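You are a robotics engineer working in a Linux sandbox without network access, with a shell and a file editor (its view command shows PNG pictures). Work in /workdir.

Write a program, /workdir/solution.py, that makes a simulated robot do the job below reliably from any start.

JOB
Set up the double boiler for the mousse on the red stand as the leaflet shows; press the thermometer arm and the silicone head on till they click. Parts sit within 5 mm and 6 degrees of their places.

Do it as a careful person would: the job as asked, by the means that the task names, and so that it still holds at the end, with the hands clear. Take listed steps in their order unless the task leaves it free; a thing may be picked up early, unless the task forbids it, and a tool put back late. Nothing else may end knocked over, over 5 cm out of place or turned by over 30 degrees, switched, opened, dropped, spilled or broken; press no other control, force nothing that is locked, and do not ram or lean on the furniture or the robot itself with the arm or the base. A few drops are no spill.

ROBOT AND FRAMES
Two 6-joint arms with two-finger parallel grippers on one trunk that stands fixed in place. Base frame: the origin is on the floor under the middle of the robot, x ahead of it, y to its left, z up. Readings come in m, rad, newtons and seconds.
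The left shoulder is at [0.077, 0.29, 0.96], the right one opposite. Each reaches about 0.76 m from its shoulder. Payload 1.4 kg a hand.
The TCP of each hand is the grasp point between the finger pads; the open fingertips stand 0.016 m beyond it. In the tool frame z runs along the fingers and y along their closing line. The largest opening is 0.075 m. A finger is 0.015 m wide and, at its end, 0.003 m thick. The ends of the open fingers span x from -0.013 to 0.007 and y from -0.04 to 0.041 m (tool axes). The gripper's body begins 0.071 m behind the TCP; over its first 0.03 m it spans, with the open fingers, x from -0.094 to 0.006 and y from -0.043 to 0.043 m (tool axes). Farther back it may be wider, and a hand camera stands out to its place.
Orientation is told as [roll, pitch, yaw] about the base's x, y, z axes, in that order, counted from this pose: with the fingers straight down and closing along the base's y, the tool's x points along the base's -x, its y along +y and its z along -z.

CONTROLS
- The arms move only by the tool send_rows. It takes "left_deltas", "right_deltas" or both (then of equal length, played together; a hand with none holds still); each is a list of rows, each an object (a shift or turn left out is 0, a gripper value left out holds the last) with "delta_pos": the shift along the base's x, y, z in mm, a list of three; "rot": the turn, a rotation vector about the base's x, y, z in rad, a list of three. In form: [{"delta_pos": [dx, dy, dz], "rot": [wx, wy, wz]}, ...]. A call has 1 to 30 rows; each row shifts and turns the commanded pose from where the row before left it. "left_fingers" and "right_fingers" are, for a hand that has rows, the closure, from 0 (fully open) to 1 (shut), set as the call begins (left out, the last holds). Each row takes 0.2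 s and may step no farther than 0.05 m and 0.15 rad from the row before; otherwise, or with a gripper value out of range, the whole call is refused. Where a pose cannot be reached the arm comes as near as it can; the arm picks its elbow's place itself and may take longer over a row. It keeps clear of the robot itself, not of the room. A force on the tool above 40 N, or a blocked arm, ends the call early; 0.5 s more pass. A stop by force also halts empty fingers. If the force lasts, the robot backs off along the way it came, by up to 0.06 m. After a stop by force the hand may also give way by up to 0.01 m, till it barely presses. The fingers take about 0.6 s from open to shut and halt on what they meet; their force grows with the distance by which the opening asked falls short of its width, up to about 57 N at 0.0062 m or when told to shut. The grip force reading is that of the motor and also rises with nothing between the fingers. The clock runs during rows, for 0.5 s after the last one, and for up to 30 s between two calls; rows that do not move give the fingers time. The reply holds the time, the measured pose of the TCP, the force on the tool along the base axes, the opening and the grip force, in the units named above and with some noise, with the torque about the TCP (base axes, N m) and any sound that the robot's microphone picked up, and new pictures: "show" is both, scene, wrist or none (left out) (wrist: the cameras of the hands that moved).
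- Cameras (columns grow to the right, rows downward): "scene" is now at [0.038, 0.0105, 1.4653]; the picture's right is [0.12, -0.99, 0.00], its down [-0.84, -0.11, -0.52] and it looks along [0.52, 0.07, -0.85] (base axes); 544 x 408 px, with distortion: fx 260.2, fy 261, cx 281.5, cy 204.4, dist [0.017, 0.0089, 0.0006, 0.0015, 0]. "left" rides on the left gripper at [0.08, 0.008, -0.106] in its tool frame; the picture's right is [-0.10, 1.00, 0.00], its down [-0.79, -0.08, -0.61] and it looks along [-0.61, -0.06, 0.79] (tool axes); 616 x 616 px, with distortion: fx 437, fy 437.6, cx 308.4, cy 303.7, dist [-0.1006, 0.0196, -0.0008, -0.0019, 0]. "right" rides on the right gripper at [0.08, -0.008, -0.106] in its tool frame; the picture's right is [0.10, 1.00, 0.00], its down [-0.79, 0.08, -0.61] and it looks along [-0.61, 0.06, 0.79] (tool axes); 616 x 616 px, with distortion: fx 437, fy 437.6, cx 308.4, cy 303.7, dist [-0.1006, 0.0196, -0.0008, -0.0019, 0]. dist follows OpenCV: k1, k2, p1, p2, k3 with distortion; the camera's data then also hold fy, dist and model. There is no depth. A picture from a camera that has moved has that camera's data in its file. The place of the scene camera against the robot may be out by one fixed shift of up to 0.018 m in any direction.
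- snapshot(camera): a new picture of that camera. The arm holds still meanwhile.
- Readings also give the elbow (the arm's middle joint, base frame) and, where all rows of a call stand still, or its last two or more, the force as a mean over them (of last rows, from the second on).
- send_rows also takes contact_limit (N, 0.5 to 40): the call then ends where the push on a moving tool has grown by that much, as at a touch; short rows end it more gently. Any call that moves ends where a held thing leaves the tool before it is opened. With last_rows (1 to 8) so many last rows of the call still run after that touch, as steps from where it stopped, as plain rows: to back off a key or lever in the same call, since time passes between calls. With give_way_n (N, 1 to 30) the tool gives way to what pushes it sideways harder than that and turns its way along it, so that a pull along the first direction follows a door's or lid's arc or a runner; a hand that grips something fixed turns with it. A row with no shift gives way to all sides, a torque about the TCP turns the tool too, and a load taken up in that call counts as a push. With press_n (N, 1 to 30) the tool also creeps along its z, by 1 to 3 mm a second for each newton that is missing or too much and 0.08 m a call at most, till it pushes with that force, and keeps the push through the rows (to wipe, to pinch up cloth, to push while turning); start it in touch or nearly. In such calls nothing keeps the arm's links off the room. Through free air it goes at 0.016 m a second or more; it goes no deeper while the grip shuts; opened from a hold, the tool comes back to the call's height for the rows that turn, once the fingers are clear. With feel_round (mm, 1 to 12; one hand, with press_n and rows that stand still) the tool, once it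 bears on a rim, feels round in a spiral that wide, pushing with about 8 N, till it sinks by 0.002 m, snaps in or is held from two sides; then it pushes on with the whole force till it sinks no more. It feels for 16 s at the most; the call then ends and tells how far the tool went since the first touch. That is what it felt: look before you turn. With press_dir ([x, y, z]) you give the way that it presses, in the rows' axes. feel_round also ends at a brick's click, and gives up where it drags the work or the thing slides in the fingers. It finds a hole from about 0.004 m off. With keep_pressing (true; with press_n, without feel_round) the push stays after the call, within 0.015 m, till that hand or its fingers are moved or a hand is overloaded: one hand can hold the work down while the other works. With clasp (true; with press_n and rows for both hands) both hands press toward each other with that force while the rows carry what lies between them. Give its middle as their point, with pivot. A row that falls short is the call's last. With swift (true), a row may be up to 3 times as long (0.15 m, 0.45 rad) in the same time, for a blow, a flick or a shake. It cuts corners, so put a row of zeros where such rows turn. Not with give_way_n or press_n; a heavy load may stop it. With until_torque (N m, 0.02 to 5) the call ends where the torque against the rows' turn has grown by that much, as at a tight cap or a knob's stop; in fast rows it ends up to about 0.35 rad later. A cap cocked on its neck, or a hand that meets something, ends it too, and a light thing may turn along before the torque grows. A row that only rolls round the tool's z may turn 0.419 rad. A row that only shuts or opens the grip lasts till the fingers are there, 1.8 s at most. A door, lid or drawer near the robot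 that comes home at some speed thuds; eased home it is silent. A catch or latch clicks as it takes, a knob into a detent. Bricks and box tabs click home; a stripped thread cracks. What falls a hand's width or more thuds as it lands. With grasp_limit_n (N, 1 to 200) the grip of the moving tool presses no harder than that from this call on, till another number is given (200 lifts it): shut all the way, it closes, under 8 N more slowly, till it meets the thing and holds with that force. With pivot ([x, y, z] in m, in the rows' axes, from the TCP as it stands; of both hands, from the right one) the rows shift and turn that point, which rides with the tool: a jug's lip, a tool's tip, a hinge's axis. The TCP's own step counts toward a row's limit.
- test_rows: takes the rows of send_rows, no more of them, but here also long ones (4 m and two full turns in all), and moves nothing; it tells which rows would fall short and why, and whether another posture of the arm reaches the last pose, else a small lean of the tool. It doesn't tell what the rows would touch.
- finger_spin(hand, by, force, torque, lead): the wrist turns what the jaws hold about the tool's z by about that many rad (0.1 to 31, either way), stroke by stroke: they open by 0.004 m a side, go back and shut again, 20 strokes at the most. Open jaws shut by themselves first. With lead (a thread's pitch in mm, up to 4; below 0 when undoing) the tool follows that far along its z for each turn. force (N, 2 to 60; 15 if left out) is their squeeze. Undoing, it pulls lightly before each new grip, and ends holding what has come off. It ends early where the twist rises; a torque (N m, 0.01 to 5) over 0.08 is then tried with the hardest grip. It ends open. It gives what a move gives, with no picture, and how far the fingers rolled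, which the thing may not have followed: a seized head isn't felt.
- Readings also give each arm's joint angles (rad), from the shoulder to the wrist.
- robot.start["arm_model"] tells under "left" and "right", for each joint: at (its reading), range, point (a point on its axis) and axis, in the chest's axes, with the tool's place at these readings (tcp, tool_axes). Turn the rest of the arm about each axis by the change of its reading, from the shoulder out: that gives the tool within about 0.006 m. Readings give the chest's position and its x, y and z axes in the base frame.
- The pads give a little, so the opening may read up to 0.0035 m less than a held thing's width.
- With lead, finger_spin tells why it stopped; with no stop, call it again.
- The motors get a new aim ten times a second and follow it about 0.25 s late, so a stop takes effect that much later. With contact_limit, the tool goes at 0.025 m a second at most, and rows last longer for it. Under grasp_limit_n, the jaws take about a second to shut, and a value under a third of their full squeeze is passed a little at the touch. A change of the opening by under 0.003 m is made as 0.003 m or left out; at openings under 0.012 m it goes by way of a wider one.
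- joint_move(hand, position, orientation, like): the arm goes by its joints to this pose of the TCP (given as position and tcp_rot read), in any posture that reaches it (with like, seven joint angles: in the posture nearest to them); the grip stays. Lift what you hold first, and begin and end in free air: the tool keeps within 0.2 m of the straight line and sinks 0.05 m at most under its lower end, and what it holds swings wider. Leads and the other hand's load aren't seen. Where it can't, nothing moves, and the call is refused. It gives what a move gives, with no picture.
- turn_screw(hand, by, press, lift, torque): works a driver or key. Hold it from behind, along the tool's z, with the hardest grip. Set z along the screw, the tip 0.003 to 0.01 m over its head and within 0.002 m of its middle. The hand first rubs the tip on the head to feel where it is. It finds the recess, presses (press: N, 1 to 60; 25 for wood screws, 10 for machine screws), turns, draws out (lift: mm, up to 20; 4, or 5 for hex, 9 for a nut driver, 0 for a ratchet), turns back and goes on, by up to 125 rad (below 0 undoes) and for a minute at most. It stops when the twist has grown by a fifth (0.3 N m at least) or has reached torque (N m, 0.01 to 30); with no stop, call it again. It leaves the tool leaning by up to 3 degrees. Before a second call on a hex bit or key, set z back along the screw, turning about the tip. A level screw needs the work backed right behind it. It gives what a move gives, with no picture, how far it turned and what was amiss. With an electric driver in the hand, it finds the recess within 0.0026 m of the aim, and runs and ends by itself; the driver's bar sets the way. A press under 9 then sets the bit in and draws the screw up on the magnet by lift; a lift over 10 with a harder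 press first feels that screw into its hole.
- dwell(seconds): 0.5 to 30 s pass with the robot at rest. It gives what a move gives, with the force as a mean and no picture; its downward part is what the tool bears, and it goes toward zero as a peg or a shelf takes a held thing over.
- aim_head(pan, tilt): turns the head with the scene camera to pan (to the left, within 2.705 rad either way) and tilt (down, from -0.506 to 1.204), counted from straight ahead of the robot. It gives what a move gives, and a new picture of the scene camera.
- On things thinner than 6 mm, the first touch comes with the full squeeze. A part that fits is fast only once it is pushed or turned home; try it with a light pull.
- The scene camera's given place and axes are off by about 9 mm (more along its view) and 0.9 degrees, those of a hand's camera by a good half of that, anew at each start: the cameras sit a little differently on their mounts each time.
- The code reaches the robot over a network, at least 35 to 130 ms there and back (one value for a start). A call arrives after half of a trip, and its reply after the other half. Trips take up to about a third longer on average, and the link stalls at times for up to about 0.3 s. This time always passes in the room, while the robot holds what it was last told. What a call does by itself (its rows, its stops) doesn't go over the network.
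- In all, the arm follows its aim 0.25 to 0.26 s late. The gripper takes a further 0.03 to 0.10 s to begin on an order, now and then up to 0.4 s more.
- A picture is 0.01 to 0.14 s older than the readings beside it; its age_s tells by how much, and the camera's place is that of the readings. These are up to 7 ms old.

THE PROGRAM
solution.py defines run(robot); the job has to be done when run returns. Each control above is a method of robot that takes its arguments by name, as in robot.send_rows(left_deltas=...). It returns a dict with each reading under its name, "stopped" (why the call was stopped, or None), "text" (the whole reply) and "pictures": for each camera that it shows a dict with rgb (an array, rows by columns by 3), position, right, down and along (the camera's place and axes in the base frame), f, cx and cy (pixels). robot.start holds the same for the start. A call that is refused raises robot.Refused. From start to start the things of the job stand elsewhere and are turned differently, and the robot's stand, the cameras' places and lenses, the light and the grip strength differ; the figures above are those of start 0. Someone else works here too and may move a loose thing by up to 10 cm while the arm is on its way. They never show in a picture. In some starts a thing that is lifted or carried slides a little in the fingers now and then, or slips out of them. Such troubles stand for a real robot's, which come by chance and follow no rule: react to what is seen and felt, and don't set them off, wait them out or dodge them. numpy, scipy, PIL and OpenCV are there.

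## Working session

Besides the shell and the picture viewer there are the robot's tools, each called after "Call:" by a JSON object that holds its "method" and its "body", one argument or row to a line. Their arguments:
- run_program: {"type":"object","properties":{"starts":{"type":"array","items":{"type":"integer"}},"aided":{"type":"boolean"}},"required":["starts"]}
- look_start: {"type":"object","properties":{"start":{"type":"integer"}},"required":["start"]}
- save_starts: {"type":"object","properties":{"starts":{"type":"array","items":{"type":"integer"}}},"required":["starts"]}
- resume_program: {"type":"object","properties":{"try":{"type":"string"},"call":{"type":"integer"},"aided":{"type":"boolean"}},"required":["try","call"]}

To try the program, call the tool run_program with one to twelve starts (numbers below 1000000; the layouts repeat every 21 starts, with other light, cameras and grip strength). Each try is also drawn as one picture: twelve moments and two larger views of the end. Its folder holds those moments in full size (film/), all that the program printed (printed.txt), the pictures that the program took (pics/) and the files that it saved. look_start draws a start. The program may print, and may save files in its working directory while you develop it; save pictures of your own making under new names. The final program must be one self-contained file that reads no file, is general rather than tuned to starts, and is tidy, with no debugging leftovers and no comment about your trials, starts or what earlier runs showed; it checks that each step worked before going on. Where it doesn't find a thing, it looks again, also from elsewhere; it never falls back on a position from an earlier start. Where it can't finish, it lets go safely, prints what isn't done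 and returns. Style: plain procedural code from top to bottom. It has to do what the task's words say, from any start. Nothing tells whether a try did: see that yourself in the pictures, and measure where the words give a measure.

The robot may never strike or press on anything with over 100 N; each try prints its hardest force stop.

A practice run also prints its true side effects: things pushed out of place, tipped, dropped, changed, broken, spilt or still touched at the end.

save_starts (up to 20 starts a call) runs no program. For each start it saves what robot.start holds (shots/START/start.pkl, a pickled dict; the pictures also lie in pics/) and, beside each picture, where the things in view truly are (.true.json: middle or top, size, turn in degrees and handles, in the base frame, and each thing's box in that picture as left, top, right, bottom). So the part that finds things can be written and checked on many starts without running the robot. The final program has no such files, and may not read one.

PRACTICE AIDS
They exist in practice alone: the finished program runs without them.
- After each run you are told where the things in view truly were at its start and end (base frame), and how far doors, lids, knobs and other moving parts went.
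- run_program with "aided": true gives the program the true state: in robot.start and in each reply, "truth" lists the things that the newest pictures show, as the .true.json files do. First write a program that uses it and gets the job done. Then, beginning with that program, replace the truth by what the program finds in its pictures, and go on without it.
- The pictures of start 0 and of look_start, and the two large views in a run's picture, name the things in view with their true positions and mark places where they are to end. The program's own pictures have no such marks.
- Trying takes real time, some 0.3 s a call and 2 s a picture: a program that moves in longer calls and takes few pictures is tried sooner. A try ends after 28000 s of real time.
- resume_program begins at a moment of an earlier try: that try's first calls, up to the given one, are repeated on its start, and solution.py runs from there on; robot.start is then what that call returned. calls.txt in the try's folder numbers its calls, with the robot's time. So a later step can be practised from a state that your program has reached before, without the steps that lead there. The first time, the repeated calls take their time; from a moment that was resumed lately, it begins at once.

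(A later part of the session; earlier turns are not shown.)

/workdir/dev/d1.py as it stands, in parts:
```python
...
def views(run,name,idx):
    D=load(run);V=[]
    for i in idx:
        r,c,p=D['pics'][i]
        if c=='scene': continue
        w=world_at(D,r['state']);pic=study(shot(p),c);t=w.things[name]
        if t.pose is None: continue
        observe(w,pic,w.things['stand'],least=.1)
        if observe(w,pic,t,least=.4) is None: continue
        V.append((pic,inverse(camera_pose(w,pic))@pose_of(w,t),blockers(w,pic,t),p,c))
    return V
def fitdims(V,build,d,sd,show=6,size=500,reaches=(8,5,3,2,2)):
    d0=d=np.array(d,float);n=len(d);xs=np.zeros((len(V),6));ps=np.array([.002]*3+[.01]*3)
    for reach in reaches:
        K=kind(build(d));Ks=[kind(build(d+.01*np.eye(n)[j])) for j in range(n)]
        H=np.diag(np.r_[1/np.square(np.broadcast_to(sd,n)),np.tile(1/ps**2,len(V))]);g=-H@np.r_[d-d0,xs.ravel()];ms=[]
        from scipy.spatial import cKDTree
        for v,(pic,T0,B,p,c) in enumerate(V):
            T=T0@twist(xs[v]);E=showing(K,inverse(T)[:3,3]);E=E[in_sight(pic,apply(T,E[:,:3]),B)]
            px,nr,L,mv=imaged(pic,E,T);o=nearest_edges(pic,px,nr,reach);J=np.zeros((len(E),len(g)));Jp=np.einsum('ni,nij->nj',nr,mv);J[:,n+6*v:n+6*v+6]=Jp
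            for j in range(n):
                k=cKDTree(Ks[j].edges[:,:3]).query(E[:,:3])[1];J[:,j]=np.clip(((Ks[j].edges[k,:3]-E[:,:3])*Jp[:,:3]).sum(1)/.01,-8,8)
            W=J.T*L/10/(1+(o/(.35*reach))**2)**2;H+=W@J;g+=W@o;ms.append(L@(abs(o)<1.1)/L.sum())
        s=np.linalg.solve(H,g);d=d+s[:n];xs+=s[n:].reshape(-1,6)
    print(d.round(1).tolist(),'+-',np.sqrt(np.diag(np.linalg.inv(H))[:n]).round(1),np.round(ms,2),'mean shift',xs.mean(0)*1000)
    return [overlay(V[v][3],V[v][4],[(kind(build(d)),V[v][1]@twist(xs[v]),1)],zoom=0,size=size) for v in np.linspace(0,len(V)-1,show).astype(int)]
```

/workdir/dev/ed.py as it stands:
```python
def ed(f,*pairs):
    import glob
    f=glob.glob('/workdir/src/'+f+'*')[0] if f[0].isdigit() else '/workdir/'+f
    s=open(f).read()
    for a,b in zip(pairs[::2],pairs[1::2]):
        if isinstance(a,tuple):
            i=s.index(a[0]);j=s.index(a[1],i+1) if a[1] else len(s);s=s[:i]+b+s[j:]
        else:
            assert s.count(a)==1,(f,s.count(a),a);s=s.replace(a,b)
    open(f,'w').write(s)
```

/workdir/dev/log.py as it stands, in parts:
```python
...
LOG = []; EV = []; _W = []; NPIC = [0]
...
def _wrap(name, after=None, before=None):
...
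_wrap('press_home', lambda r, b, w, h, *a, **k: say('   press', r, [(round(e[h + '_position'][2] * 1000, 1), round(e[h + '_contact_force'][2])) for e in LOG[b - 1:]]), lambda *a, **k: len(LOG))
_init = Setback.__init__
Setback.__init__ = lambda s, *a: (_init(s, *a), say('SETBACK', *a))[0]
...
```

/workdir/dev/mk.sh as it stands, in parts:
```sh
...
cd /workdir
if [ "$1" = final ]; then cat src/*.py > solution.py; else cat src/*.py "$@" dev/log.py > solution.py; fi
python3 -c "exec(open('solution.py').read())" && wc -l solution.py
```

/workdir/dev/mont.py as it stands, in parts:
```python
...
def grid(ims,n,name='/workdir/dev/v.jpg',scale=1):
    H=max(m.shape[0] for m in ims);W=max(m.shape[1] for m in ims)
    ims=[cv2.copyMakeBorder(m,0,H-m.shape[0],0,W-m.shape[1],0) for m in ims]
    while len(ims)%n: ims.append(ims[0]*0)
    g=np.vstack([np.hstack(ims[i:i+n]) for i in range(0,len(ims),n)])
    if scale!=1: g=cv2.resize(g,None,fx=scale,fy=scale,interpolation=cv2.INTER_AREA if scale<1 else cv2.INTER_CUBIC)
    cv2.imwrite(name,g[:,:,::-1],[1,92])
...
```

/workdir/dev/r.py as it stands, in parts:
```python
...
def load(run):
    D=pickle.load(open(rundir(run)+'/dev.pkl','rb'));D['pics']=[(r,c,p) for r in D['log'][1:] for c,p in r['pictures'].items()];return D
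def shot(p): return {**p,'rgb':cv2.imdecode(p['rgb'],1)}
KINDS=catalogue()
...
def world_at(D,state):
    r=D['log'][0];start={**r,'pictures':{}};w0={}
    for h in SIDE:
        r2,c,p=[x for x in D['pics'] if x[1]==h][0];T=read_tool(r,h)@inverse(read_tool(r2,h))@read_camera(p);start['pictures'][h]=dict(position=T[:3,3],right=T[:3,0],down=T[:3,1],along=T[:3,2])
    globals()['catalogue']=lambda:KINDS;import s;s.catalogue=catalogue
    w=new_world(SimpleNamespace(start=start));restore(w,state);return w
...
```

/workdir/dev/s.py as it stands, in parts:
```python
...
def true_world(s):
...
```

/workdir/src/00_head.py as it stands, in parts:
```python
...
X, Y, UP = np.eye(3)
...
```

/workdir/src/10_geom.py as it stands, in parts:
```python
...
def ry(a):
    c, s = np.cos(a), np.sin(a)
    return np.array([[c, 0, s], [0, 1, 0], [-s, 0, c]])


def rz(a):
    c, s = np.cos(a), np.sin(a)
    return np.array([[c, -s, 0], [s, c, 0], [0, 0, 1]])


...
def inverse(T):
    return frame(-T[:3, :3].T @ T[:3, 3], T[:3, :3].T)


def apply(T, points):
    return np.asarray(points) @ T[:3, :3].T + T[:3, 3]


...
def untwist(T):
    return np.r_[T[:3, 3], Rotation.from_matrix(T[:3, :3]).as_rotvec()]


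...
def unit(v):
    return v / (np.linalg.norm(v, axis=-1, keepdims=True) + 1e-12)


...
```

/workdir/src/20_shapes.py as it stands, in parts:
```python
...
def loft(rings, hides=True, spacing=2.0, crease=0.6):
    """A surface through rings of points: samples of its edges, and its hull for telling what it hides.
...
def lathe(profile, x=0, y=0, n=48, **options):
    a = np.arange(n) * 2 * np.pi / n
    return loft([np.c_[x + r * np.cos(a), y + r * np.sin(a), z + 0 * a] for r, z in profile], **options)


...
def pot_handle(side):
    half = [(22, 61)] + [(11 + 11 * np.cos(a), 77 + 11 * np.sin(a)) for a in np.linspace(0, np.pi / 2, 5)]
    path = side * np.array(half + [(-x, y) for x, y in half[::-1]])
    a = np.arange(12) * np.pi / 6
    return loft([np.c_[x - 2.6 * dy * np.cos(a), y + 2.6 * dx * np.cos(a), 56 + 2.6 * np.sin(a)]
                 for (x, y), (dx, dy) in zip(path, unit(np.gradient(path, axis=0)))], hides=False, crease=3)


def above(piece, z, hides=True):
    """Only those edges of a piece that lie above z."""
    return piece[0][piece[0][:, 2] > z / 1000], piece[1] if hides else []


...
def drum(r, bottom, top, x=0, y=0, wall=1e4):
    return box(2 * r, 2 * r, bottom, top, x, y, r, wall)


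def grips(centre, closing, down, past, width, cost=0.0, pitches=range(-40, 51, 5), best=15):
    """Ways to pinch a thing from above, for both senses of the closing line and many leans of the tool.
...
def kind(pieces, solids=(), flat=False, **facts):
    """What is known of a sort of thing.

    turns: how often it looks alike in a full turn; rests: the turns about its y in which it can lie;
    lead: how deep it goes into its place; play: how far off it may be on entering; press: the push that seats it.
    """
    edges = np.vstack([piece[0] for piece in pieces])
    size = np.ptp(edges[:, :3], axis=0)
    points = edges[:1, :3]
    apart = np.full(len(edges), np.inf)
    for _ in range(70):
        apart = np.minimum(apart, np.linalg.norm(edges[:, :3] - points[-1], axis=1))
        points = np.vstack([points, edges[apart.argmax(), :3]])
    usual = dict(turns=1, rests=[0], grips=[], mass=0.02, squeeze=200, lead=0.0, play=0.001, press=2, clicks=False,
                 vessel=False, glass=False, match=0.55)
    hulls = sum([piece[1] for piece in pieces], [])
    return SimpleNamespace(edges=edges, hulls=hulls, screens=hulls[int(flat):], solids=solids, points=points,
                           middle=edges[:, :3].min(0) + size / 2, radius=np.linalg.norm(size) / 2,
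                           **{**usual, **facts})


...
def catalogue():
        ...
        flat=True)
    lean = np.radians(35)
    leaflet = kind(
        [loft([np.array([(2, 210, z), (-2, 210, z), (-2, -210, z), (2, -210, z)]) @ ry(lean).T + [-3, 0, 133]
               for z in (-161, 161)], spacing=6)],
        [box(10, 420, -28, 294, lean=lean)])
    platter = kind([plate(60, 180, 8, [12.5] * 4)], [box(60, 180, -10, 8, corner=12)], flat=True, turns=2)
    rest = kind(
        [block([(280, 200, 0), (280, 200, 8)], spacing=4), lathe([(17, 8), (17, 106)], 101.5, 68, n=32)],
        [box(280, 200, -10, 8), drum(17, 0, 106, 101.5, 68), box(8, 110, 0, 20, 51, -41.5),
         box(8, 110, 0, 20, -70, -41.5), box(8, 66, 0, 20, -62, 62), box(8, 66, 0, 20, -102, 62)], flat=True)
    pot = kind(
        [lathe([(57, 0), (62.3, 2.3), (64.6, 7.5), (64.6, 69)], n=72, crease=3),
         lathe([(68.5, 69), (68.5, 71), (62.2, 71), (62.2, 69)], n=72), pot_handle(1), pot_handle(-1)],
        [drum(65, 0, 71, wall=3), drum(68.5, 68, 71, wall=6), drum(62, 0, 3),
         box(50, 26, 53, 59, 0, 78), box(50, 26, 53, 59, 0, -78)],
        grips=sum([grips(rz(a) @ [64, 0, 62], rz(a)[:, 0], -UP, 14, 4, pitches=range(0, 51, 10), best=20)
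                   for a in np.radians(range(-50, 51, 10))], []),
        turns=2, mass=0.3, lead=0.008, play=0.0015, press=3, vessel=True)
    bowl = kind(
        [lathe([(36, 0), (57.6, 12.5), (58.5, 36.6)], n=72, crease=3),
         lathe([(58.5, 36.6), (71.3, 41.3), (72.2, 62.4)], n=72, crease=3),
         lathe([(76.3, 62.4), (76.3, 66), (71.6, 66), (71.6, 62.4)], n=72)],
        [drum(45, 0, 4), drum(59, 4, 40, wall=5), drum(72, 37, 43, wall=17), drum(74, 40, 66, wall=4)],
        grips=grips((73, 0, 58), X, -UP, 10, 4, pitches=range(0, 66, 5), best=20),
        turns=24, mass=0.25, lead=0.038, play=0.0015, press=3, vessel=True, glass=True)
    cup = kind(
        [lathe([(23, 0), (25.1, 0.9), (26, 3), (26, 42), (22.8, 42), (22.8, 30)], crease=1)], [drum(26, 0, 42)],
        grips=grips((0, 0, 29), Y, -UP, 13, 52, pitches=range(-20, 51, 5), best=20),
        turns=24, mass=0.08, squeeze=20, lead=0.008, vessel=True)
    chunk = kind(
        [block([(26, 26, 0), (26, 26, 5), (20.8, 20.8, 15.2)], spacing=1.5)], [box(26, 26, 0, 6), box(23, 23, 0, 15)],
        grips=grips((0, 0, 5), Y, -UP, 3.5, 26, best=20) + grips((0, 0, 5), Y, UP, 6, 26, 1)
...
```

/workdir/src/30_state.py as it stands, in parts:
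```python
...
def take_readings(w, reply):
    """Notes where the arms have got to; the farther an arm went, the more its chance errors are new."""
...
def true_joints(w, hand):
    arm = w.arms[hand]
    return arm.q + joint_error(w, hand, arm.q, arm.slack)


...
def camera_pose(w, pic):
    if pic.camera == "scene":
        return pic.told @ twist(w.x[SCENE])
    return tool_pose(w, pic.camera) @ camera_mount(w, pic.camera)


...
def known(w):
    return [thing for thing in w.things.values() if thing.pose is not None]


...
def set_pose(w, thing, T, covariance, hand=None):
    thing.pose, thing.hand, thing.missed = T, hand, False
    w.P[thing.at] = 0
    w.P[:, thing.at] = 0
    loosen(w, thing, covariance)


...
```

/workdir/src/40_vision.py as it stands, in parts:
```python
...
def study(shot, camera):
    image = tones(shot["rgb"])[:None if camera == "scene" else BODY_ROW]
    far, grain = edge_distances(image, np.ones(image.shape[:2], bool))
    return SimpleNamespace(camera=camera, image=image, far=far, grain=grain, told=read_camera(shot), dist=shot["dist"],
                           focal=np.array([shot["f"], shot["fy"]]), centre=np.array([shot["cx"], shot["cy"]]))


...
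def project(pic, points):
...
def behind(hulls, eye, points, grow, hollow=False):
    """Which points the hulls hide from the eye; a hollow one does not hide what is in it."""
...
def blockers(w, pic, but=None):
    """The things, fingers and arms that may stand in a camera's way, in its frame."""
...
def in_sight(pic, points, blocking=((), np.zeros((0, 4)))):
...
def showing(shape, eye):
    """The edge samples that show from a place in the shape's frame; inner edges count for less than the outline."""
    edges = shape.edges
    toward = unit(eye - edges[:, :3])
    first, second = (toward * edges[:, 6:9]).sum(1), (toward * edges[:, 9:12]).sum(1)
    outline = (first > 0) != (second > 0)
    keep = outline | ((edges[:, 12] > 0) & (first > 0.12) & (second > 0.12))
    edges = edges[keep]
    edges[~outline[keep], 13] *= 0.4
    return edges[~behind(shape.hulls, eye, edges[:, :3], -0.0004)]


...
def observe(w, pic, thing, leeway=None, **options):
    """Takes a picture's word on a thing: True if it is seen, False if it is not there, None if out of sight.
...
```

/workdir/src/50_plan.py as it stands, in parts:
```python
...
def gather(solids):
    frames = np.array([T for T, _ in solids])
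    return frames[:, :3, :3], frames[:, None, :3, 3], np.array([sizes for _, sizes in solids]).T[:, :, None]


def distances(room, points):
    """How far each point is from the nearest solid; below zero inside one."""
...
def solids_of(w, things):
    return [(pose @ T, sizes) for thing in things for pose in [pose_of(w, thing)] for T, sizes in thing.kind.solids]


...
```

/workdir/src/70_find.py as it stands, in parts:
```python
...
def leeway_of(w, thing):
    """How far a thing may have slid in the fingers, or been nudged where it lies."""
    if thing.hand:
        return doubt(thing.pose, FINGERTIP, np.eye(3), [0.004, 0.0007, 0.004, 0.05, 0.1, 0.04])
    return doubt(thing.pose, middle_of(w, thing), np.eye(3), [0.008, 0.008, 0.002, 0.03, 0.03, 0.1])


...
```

View /workdir/dev/v.jpg

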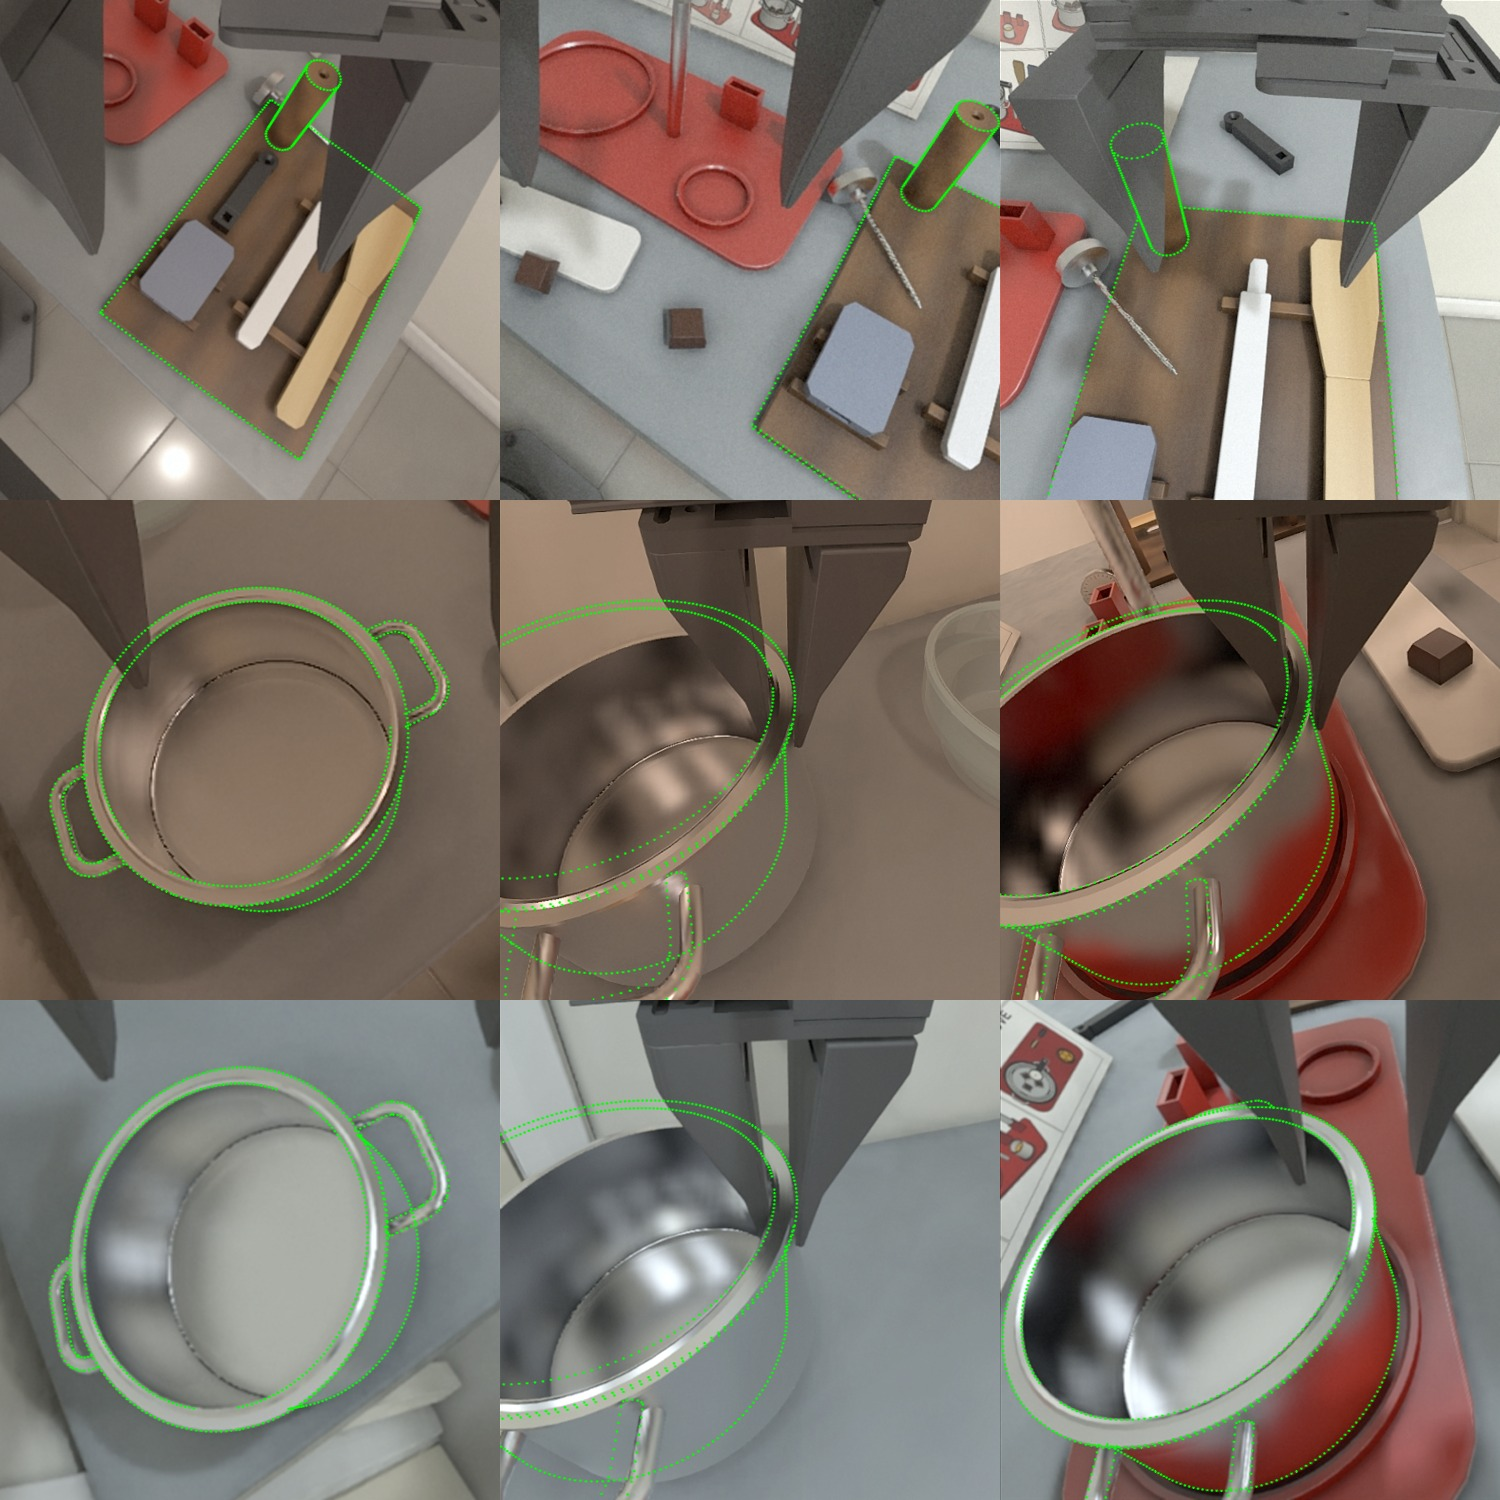

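```bash
cd /workdir/dev; python3 - <<'EOF'
from ed import ed
ed('20','lathe([(17, 8), (17, 106)], 101.5, 68, n=32)','lathe([(15.7, 8), (15.7, 107)], 104.5, 67.7, n=32)','drum(17, 0, 106, 101.5, 68)','drum(16, 0, 107, 104.5, 67.7)','glass=False, match','glass=False, mouth=None, match')
ed('40','''    return edges[~behind(shape.hulls, eye, edges[:, :3], -0.0004)]
''','''    points = edges[:, :3]
    hidden = behind(shape.hulls, eye, points, -0.0004)
    if shape.mouth:
        radius, height = shape.mouth
        crossing = points + (eye - points) * (height - points[:, 2:]) / (eye[2] - points[:, 2:])
        hidden &= np.maximum(np.hypot(*points.T[:2]), np.hypot(*crossing.T[:2])) > radius
    return edges[~hidden]
''')
ed('dev/d1.py','K=kind(build(d));','K=kind(build(d),**kw);','reaches=(8,5,3,2,2))','reaches=(8,5,3,2,2),**kw)','[(kind(build(d)),V','[(kind(build(d),**kw),V','observe(w,pic,t,least=.4) is None','not observe(w,pic,t,leeway_of(w,t),least=.4)')
EOF
cat > d2.py <<'EOF'
from d1 import *
for run in ('13_1','13_2'):
    D=load(run);last={}
    for e in D['log']:
        for n,(T,h,_) in e.get('state',{}).get('things',{}).items():
            if h: last[n]=T,e[h+'_width']
    for n,(T,wd) in last.items():
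        d=min([untwist(T@g.tool) for g in KINDS[n].grips],key=lambda d:np.linalg.norm(d*[1,1,1,.1,.1,.1]));print(n,(d*[1e3,1e3,1e3,57,57,57]).round(1),wd,end=' | ')
    print()
V=views('13_1','pot',range(9,30))+views('13_2','pot',range(9,28));a=np.radians(np.arange(-90,200,30))
def handle(side,d):
    half=[(d[1],61)]+[(d[1]-11+11*np.cos(a),d[0]-11+11*np.sin(a)) for a in np.linspace(0,np.pi/2,5)];path=side*np.array(half+[(-x,y) for x,y in half[::-1]]);a=np.arange(12)*np.pi/6
    return loft([np.c_[x-d[3]*dy*np.cos(a),y+d[3]*dx*np.cos(a),d[2]+d[3]*np.sin(a)] for (x,y),(dx,dy) in zip(path,unit(np.gradient(path,axis=0)))],hides=False,crease=3)
ims=fitdims(V,lambda d:[lathe([(d[0]-7.6,0),(d[0]-2.3,2.3),(d[0],7.5),(d[0],66)],n=72,crease=3),lathe(np.c_[d[1]+d[2]*np.cos(a),d[3]+d[4]*np.sin(a)],n=72,crease=3,hides=False),above(lathe([(d[5],0),(d[5],d[6])],n=72),1,False),handle(1,d[7:]),handle(-1,d[7:])],[65,65.5,3.7,69,3,61,5,89,22,56,2.8],2,4,size=400,mouth=(.0625,.07),reaches=(5,4,3,2,2,2))
V=views('13_1','bowl',range(9,32))+views('13_2','bowl',range(9,40))
ims+=fitdims(V,lambda d:[lathe([(36,0),(d[0],12.5),(d[1],d[2])],n=72,crease=3),lathe([(d[1],d[2]),(d[3],d[4]),(d[5],d[6])],n=72,crease=3),lathe([(d[7],d[6]),(d[7],66),(d[8],66),(d[8],d[6])],n=72)],[57.6,58.5,36.6,71.3,41.3,72.2,62.4,76.3,71.6],1.5,4,size=400,reaches=(5,4,3,2,2))
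grid(ims,4)
EOF
python3 d2.py
```

```text
pot [ 0.2  0.2  1.3 13.   4.2 -2. ] 0.007 | chunk 1 [ 2.  -0.1 -1.7 -0.2  0.5 -0.3] 0.0252 | chunk 2 [-3.4  0.3 -0.3  0.8  0.4 -0.3] 0.0252 | chunk 3 [-0.8 -0.1 -1.9 -0.6 -0.4 -0.7] 0.0252 | cup [ 0.5 -0.1 -1.  -0.2  0.   0.2] 0.0511 | thermometer arm [ 3.   0.1 -1.9 -0.1  0.9 -0.4] 0.017 | spatula handle [-0.7  0.   1.9 -0.2  2.1 -0.4] 0.0189 | silicone head [ 1.   0.1 -0.8  0.3  0.6 -0.4] 0.0492 | beech spatula [ 4.2  0.1  2.4 -0.6  0.4  0.8] 0.0455 | 
pot [ 0.3 -0.1  1.4 12.2  1.  -0.7] 0.0083 | bowl [ 1.1  0.2 -5.   4.3 -0.3 -4.7] 0.0043 | chunk 1 [-0.4 -0.  -1.9 -0.5  1.7 -0.5] 0.0251 | chunk 2 [-2.6  0.3 -1.9 -0.1  1.  -0.2] 0.0254 | chunk 3 [-0.1 -1.6 -1.7 -6.2  2.1  2. ] 0.0257 | cup [ 1.2 -0.1 -0.5 -0.1  0.3  0.1] 0.0518 | thermometer arm [-1.9  0.1 -0.1  0.1  0.2 -0.3] 0.0172 | thermometer [-1.3  0.1 -6.4 -0.1 -1.1  0.2] 0.0386 | spatula handle [-5.1 -0.1  2.5 -1.9 -0.7 -0.1] 0.0188 | silicone head [-1.   0.2 -0.5  0.4  0.6 -0.1] 0.0492 | beech spatula [ 1.3 -0.2 -1.  -0.6  0.1  0.4] 0.0465 | 
[64.6, 65.3, 3.5, 69.7, 2.4, 60.3, 5.9, 88.1, 22.0, 56.0, 2.7] +- [0.1 0.1 0.  0.1 0.1 0.1 0.2 0.1 0.  0.1 0. ] [0.88 0.75 0.74 0.55 0.53 0.49 0.66 0.67 0.67 0.81 0.85 0.72 0.78 0.66 0.52 0.51 0.52 0.68] mean shift [ 0.19 -0.2   0.37 -1.74 -0.05 -1.19]
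[57.6, 58.9, 36.6, 71.9, 41.4, 72.0, 62.5, 76.4, 71.6] +- [0.2 0.5 1.5 0.2 0.1 0.4 0.  0.2 0.2] [0.9  0.89 0.86 0.88 0.95 0.92 0.83 0.91 0.9  0.83 0.82 0.84] mean shift [-0.06  0.04  0.07  1.23 -0.12  0.2 ]
```

View /workdir/dev/v.jpg

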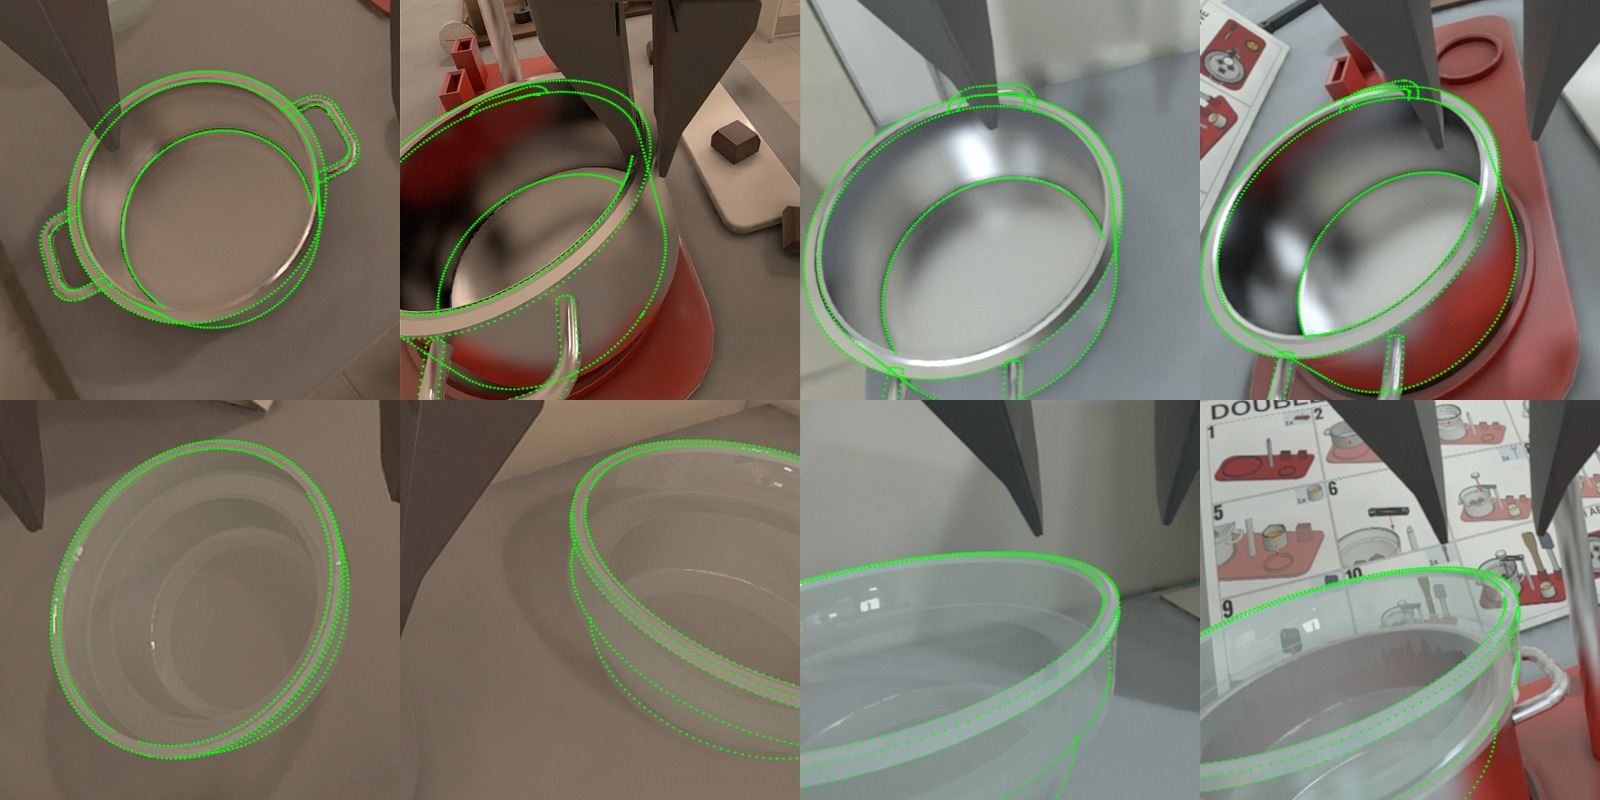

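```bash
cd /workdir/dev; python3 - <<'EOF'
from ed import ed
ed('20',('        [lathe([(57, 0), (62.3, 2.3)','        [drum(65, 0, 71, wall=3)'),'''        [lathe([(57, 0), (62.3, 2.3), (64.6, 7.5), (64.6, 69)], n=72, crease=3),
         lathe([(65.3 + 3.5 * np.cos(a), 69.6 + 2.4 * np.sin(a)) for a in np.radians(range(-90, 200, 30))], n=72, crease=3),
         above(lathe([(60.3, 0), (60.3, 5.9)], n=72), 1, False), pot_handle(1), pot_handle(-1)],
''','grips(rz(a) @ [64, 0, 62], rz(a)[:, 0], -UP, 14, 4, pitches=range(0, 51, 10), best=20)','grips(rz(a) @ [63.5, 0, 62], rz(a) @ sag @ X, rz(a) @ sag @ -UP, 14, 7, 0, range(0, 51, 10), 20)',
'    pot = kind(\n','    sag = ry(np.radians(11))\n    pot = kind(\n','press=3, vessel=True)','press=3, vessel=True, mouth=(0.0635, 0.071), match=0.5)',
'grips((73, 0, 58), X, -UP, 10, 4,','grips((73.5, 0, 58), ry(0.05) @ X, ry(0.05) @ -UP, 11, 5,')
ed('dev/log.py',"_init = Setback","""_wrap('drive', lambda r, b, w, h, path, push=0, *a, **k: LOG[-1].update(drive=dict(h=h, q0=b[0], bias=b[1], fr=b[2], goal=path[-1], q=true_joints(w, h), push=np.max(push), n=len(path), ok=r, way=getattr(w.arms[h], 'way', 0), held=w.arms[h].held and w.arms[h].held.name)), lambda w, h, *a, **k: (true_joints(w, h), w.arms[h].bias, w.arms[h].friction))
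_init = Setback""")
EOF
grep "settle" ../runs/013_start2/trace.txt | cut -c1-110 | awk 'NR%2==0' | head -24
```

```text
[47 t100 p18]    settle True n1 [ 0.8 -0.3  0.1] bias [-0.1 -6.  -0.3 -1.8 -1.4  2.5]
[57 t120 p23]    settle True n1 [-1.3 -0.2  0.6] bias [ 0.7 -4.3 -2.3 -9.2  4.4 -1.4]
[71 t144 p29]    settle True n1 [ 0.3 -0.9  1. ] bias [ 0.4 -2.6  8.7 -9.5 -0.1 -0.6]
[92 t182 p38]    settle True n1 [ 0.2 -1.  -0.8] bias [ -0.6 -10.9   3.9  -6.4   3.8  -0.3]
[103 t203 p41]    settle True n2 [-0.3 -0.1  0.1] bias [-1.1 -7.1  1.1 -7.1  3.8 -0.9]
[116 t224 p47]    settle True n0 [-0.4 -0.1 -0.3] bias [-2.  -9.7 -0.7 -1.6 -1.8 -0.1]
[125 t244 p52]    settle True n1 [-0.8 -0.1  1. ] bias [-2.5 -3.7 -1.9  0.7  3.4 -1.5]
[142 t271 p59]    settle True n1 [ 0.5  0.7 -0.5] bias [ 1.7 -8.2 -2.6  4.4  2.2 -1.1]
[153 t292 p64]    settle True n2 [-0.8  0.4  0.9] bias [ 1.5 -5.7  1.4 -2.2 -1.   0.6]
[170 t322 p70]    settle True n3 [-0.1 -0.   0.5] bias [ 1.   4.2 -7.4  5.3  0.8  2.9]
[190 t359 p79]    settle True n2 [-0.8 -0.3 -1.4] bias [ -1.2 -11.   -6.9   2.2  -2.3  -2. ]
[204 t382 p82]    settle True n5 [-0.8 -0.3 -2.6] bias [ -2.4  -0.  -14.2  13.1   0.8  -3. ]
[233 t425 p92]    settle True n4 [0.9 2.  0.5] bias [-3.6  8.4 -1.5 15.1 11.3 -1.4]
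[245 t446 p95]    settle True n2 [-0.6  0.9 -1.4] bias [-2.   0.5 -0.5  1.8  5.1 -2.9]
[262 t477 p101]    settle True n1 [ 1.1 -0.1  1.5] bias [-0.8 -2.6 -3.4  3.3  2.5 -3.9]
[276 t503 p106]    settle True n3 [-0.4 -0.5 -0.3] bias [ 1.1 -4.1 -2.5 -5.9  0.8 -4.3]
[281 t508 p110]    settle True n2 [ 0.3 -0.3  0.7] bias [ 1.7 -3.6 -3.3  0.9  0.4 -3.1]
[297 t538 p116]    settle True n1 [1.3 0.1 0.8] bias [ 3.4 -4.3 -1.1  1.8 -1.5 -1.5]
[322 t580 p125]    settle True n4 [ 0.7 -0.  -2. ] bias [  5.7 -26.   15.4 -20.1   2.    9.1]
[337 t609 p128]    settle True n4 [-0.8  0.1 -0.8] bias [  2.2  -5.6  -7.3 -20.    1.6   0.8]
```

```bash
cd /workdir/dev; cat > k1.py <<'EOF'
from r import *
import collections
S=collections.defaultdict(list);G=collections.defaultdict(list)
def tone_at(pic,P,B):
    P=P[in_sight(pic,P,B)]
    if len(P)<15: return None
    u=np.round(project(pic,P)).astype(int);return np.median(pic.image[u[:,1],u[:,0]],0)
def one(w,pic,tag):
    C=inverse(camera_pose(w,pic));g=np.mgrid[-.22:.3:.015,-.45:.45:.015,0:1].reshape(3,-1).T
    P=apply(w.things['stand'].pose,g);P=P[distances(gather(solids_of(w,known(w))),P)>.015]
    grey=tone_at(pic,apply(C,P),blockers(w,pic))
    if grey is None: return
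    G[tag].append(grey)
    for t in known(w):
        if t.hand: continue
        p=t.kind.points;c=tone_at(pic,apply(C@t.pose,(p+np.roll(p,7,0)+np.roll(p,19,0))/3),blockers(w,pic,t))
        if c is not None: S[t.name.rstrip(' 123'),pic.camera=='scene'].append(c-grey)
for run in ('13_1','13_2'):
    D=load(run)
    for i,(r,c,p) in enumerate(D['pics'][:75]):
        if i>8: one(world_at(D,r['state']),study(shot(p),c),(run,c))
for s in range(23):
    w=true_world(s);st=w.robot.start;take_readings(w,st);pic=study(st['pictures']['scene'],'scene')
    for t in known(w): set_pose(w,t,t.pose,np.eye(6)*1e-8)
    if [observe(w,pic,w.things[n]) for n in ('stand','rest','platter')].count(True): one(w,pic,'scene')
for k,v in G.items(): print(k,len(v),np.mean(v,0),np.std(v,0))
for k,v in sorted(S.items()): print(k,len(v),*np.percentile(v,[8,50,92],axis=0).T)
EOF
python3 k1.py
```

```text
('13_1', 'left') 35 [ 4.76  0.16 -0.18] [0.11 0.01 0.01]
('13_1', 'right') 31 [ 4.78  0.05 -0.07] [0.1  0.01 0.01]
('13_2', 'left') 39 [ 4.97 -0.07  0.02] [0.13 0.02 0.02]
('13_2', 'right') 27 [ 5.1  -0.03  0.  ] [0.08 0.01 0.01]
scene 23 [ 4.74  0.02 -0.04] [0.11 0.02 0.03]
('beech spatula', False) 16 [-0.53  0.1   0.21] [0.12 0.15 0.17] [-0.31 -0.25 -0.19]
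('beech spatula', True) 21 [-0.06  0.33  0.39] [0.14 0.17 0.17] [-0.3  -0.29 -0.23]
('bowl', False) 34 [-0.35  0.01  0.13] [-0.06 -0.02  0.06] [-0.03 -0.    0.03]
('bowl', True) 7 [-0.16 -0.    0.06] [-0.04 -0.02 -0.01] [-0.03 -0.01 -0.01]
('chunk', False) 59 [-1.18 -0.9  -0.43] [0.1  0.15 0.23] [-0.17 -0.11 -0.05]
('chunk', True) 68 [-0.75 -0.6  -0.44] [0.14 0.18 0.21] [-0.17 -0.14 -0.1 ]
('cup', False) 15 [-0.29 -0.13  0.29] [0.04 0.23 0.31] [-0.66 -0.36 -0.04]
('cup', True) 19 [-0.47 -0.26 -0.15] [0.16 0.26 0.29] [-0.59 -0.46 -0.24]
('leaflet', True) 23 [0.27 0.38 0.46] [0.05 0.05 0.06] [-0.07 -0.06 -0.05]
('platter', False) 22 [0.18 0.4  0.54] [0.02 0.03 0.04] [-0.06 -0.05 -0.03]
('platter', True) 23 [0.24 0.45 0.52] [0.03 0.04 0.05] [-0.08 -0.05 -0.04]
('pot', False) 45 [-0.68 -0.21  0.09] [-0.01  0.04  0.08] [-0.05 -0.03  0.01]
('pot', True) 22 [-0.16 -0.04  0.09] [0.03 0.04 0.05] [-0.07 -0.05 -0.03]
('rest', False) 62 [-0.68 -0.56 -0.39] [0.13 0.23 0.25] [-0.29 -0.25 -0.12]
('rest', True) 13 [-0.55 -0.43 -0.32] [0.11 0.19 0.22] [-0.22 -0.19 -0.11]
('silicone head', False) 19 [-0.42 -0.    0.05] [-0.03 -0.02 -0.01] [0.07 0.08 0.09]
('silicone head', True) 15 [-0.24  0.1   0.2 ] [-0.03 -0.03 -0.01] [0.07 0.09 0.1 ]
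('spatula handle', False) 20 [-0.52 -0.36  0.48] [0.01 0.05 0.1 ] [-0.1  -0.05 -0.01]
('spatula handle', True) 17 [0.38 0.63 0.72] [0.01 0.02 0.02] [-0.02 -0.01  0.  ]
('stand', False) 55 [-0.7  -0.52 -0.36] [0.48 0.65 0.82] [-0.42 -0.3  -0.21]
('stand', True) 23 [-0.41 -0.29 -0.23] [0.6  0.73 0.79] [-0.38 -0.35 -0.3 ]
('thermometer', False) 69 [-0.45 -0.34 -0.12] [0.02 0.05 0.13] [-0.1  -0.05 -0.01]
('thermometer', True) 12 [-0.52 -0.06  0.19] [0.   0.05 0.21] [-0.22 -0.05  0.01]
('thermometer arm', False) 53 [-1.24 -0.84 -0.7 ] [0.   0.02 0.05] [-0.02 -0.01  0.02]
('thermometer arm', True) 14 [-0.68 -0.59 -0.45] [0.01 0.02 0.04] [-0.04 -0.01  0.01]
```

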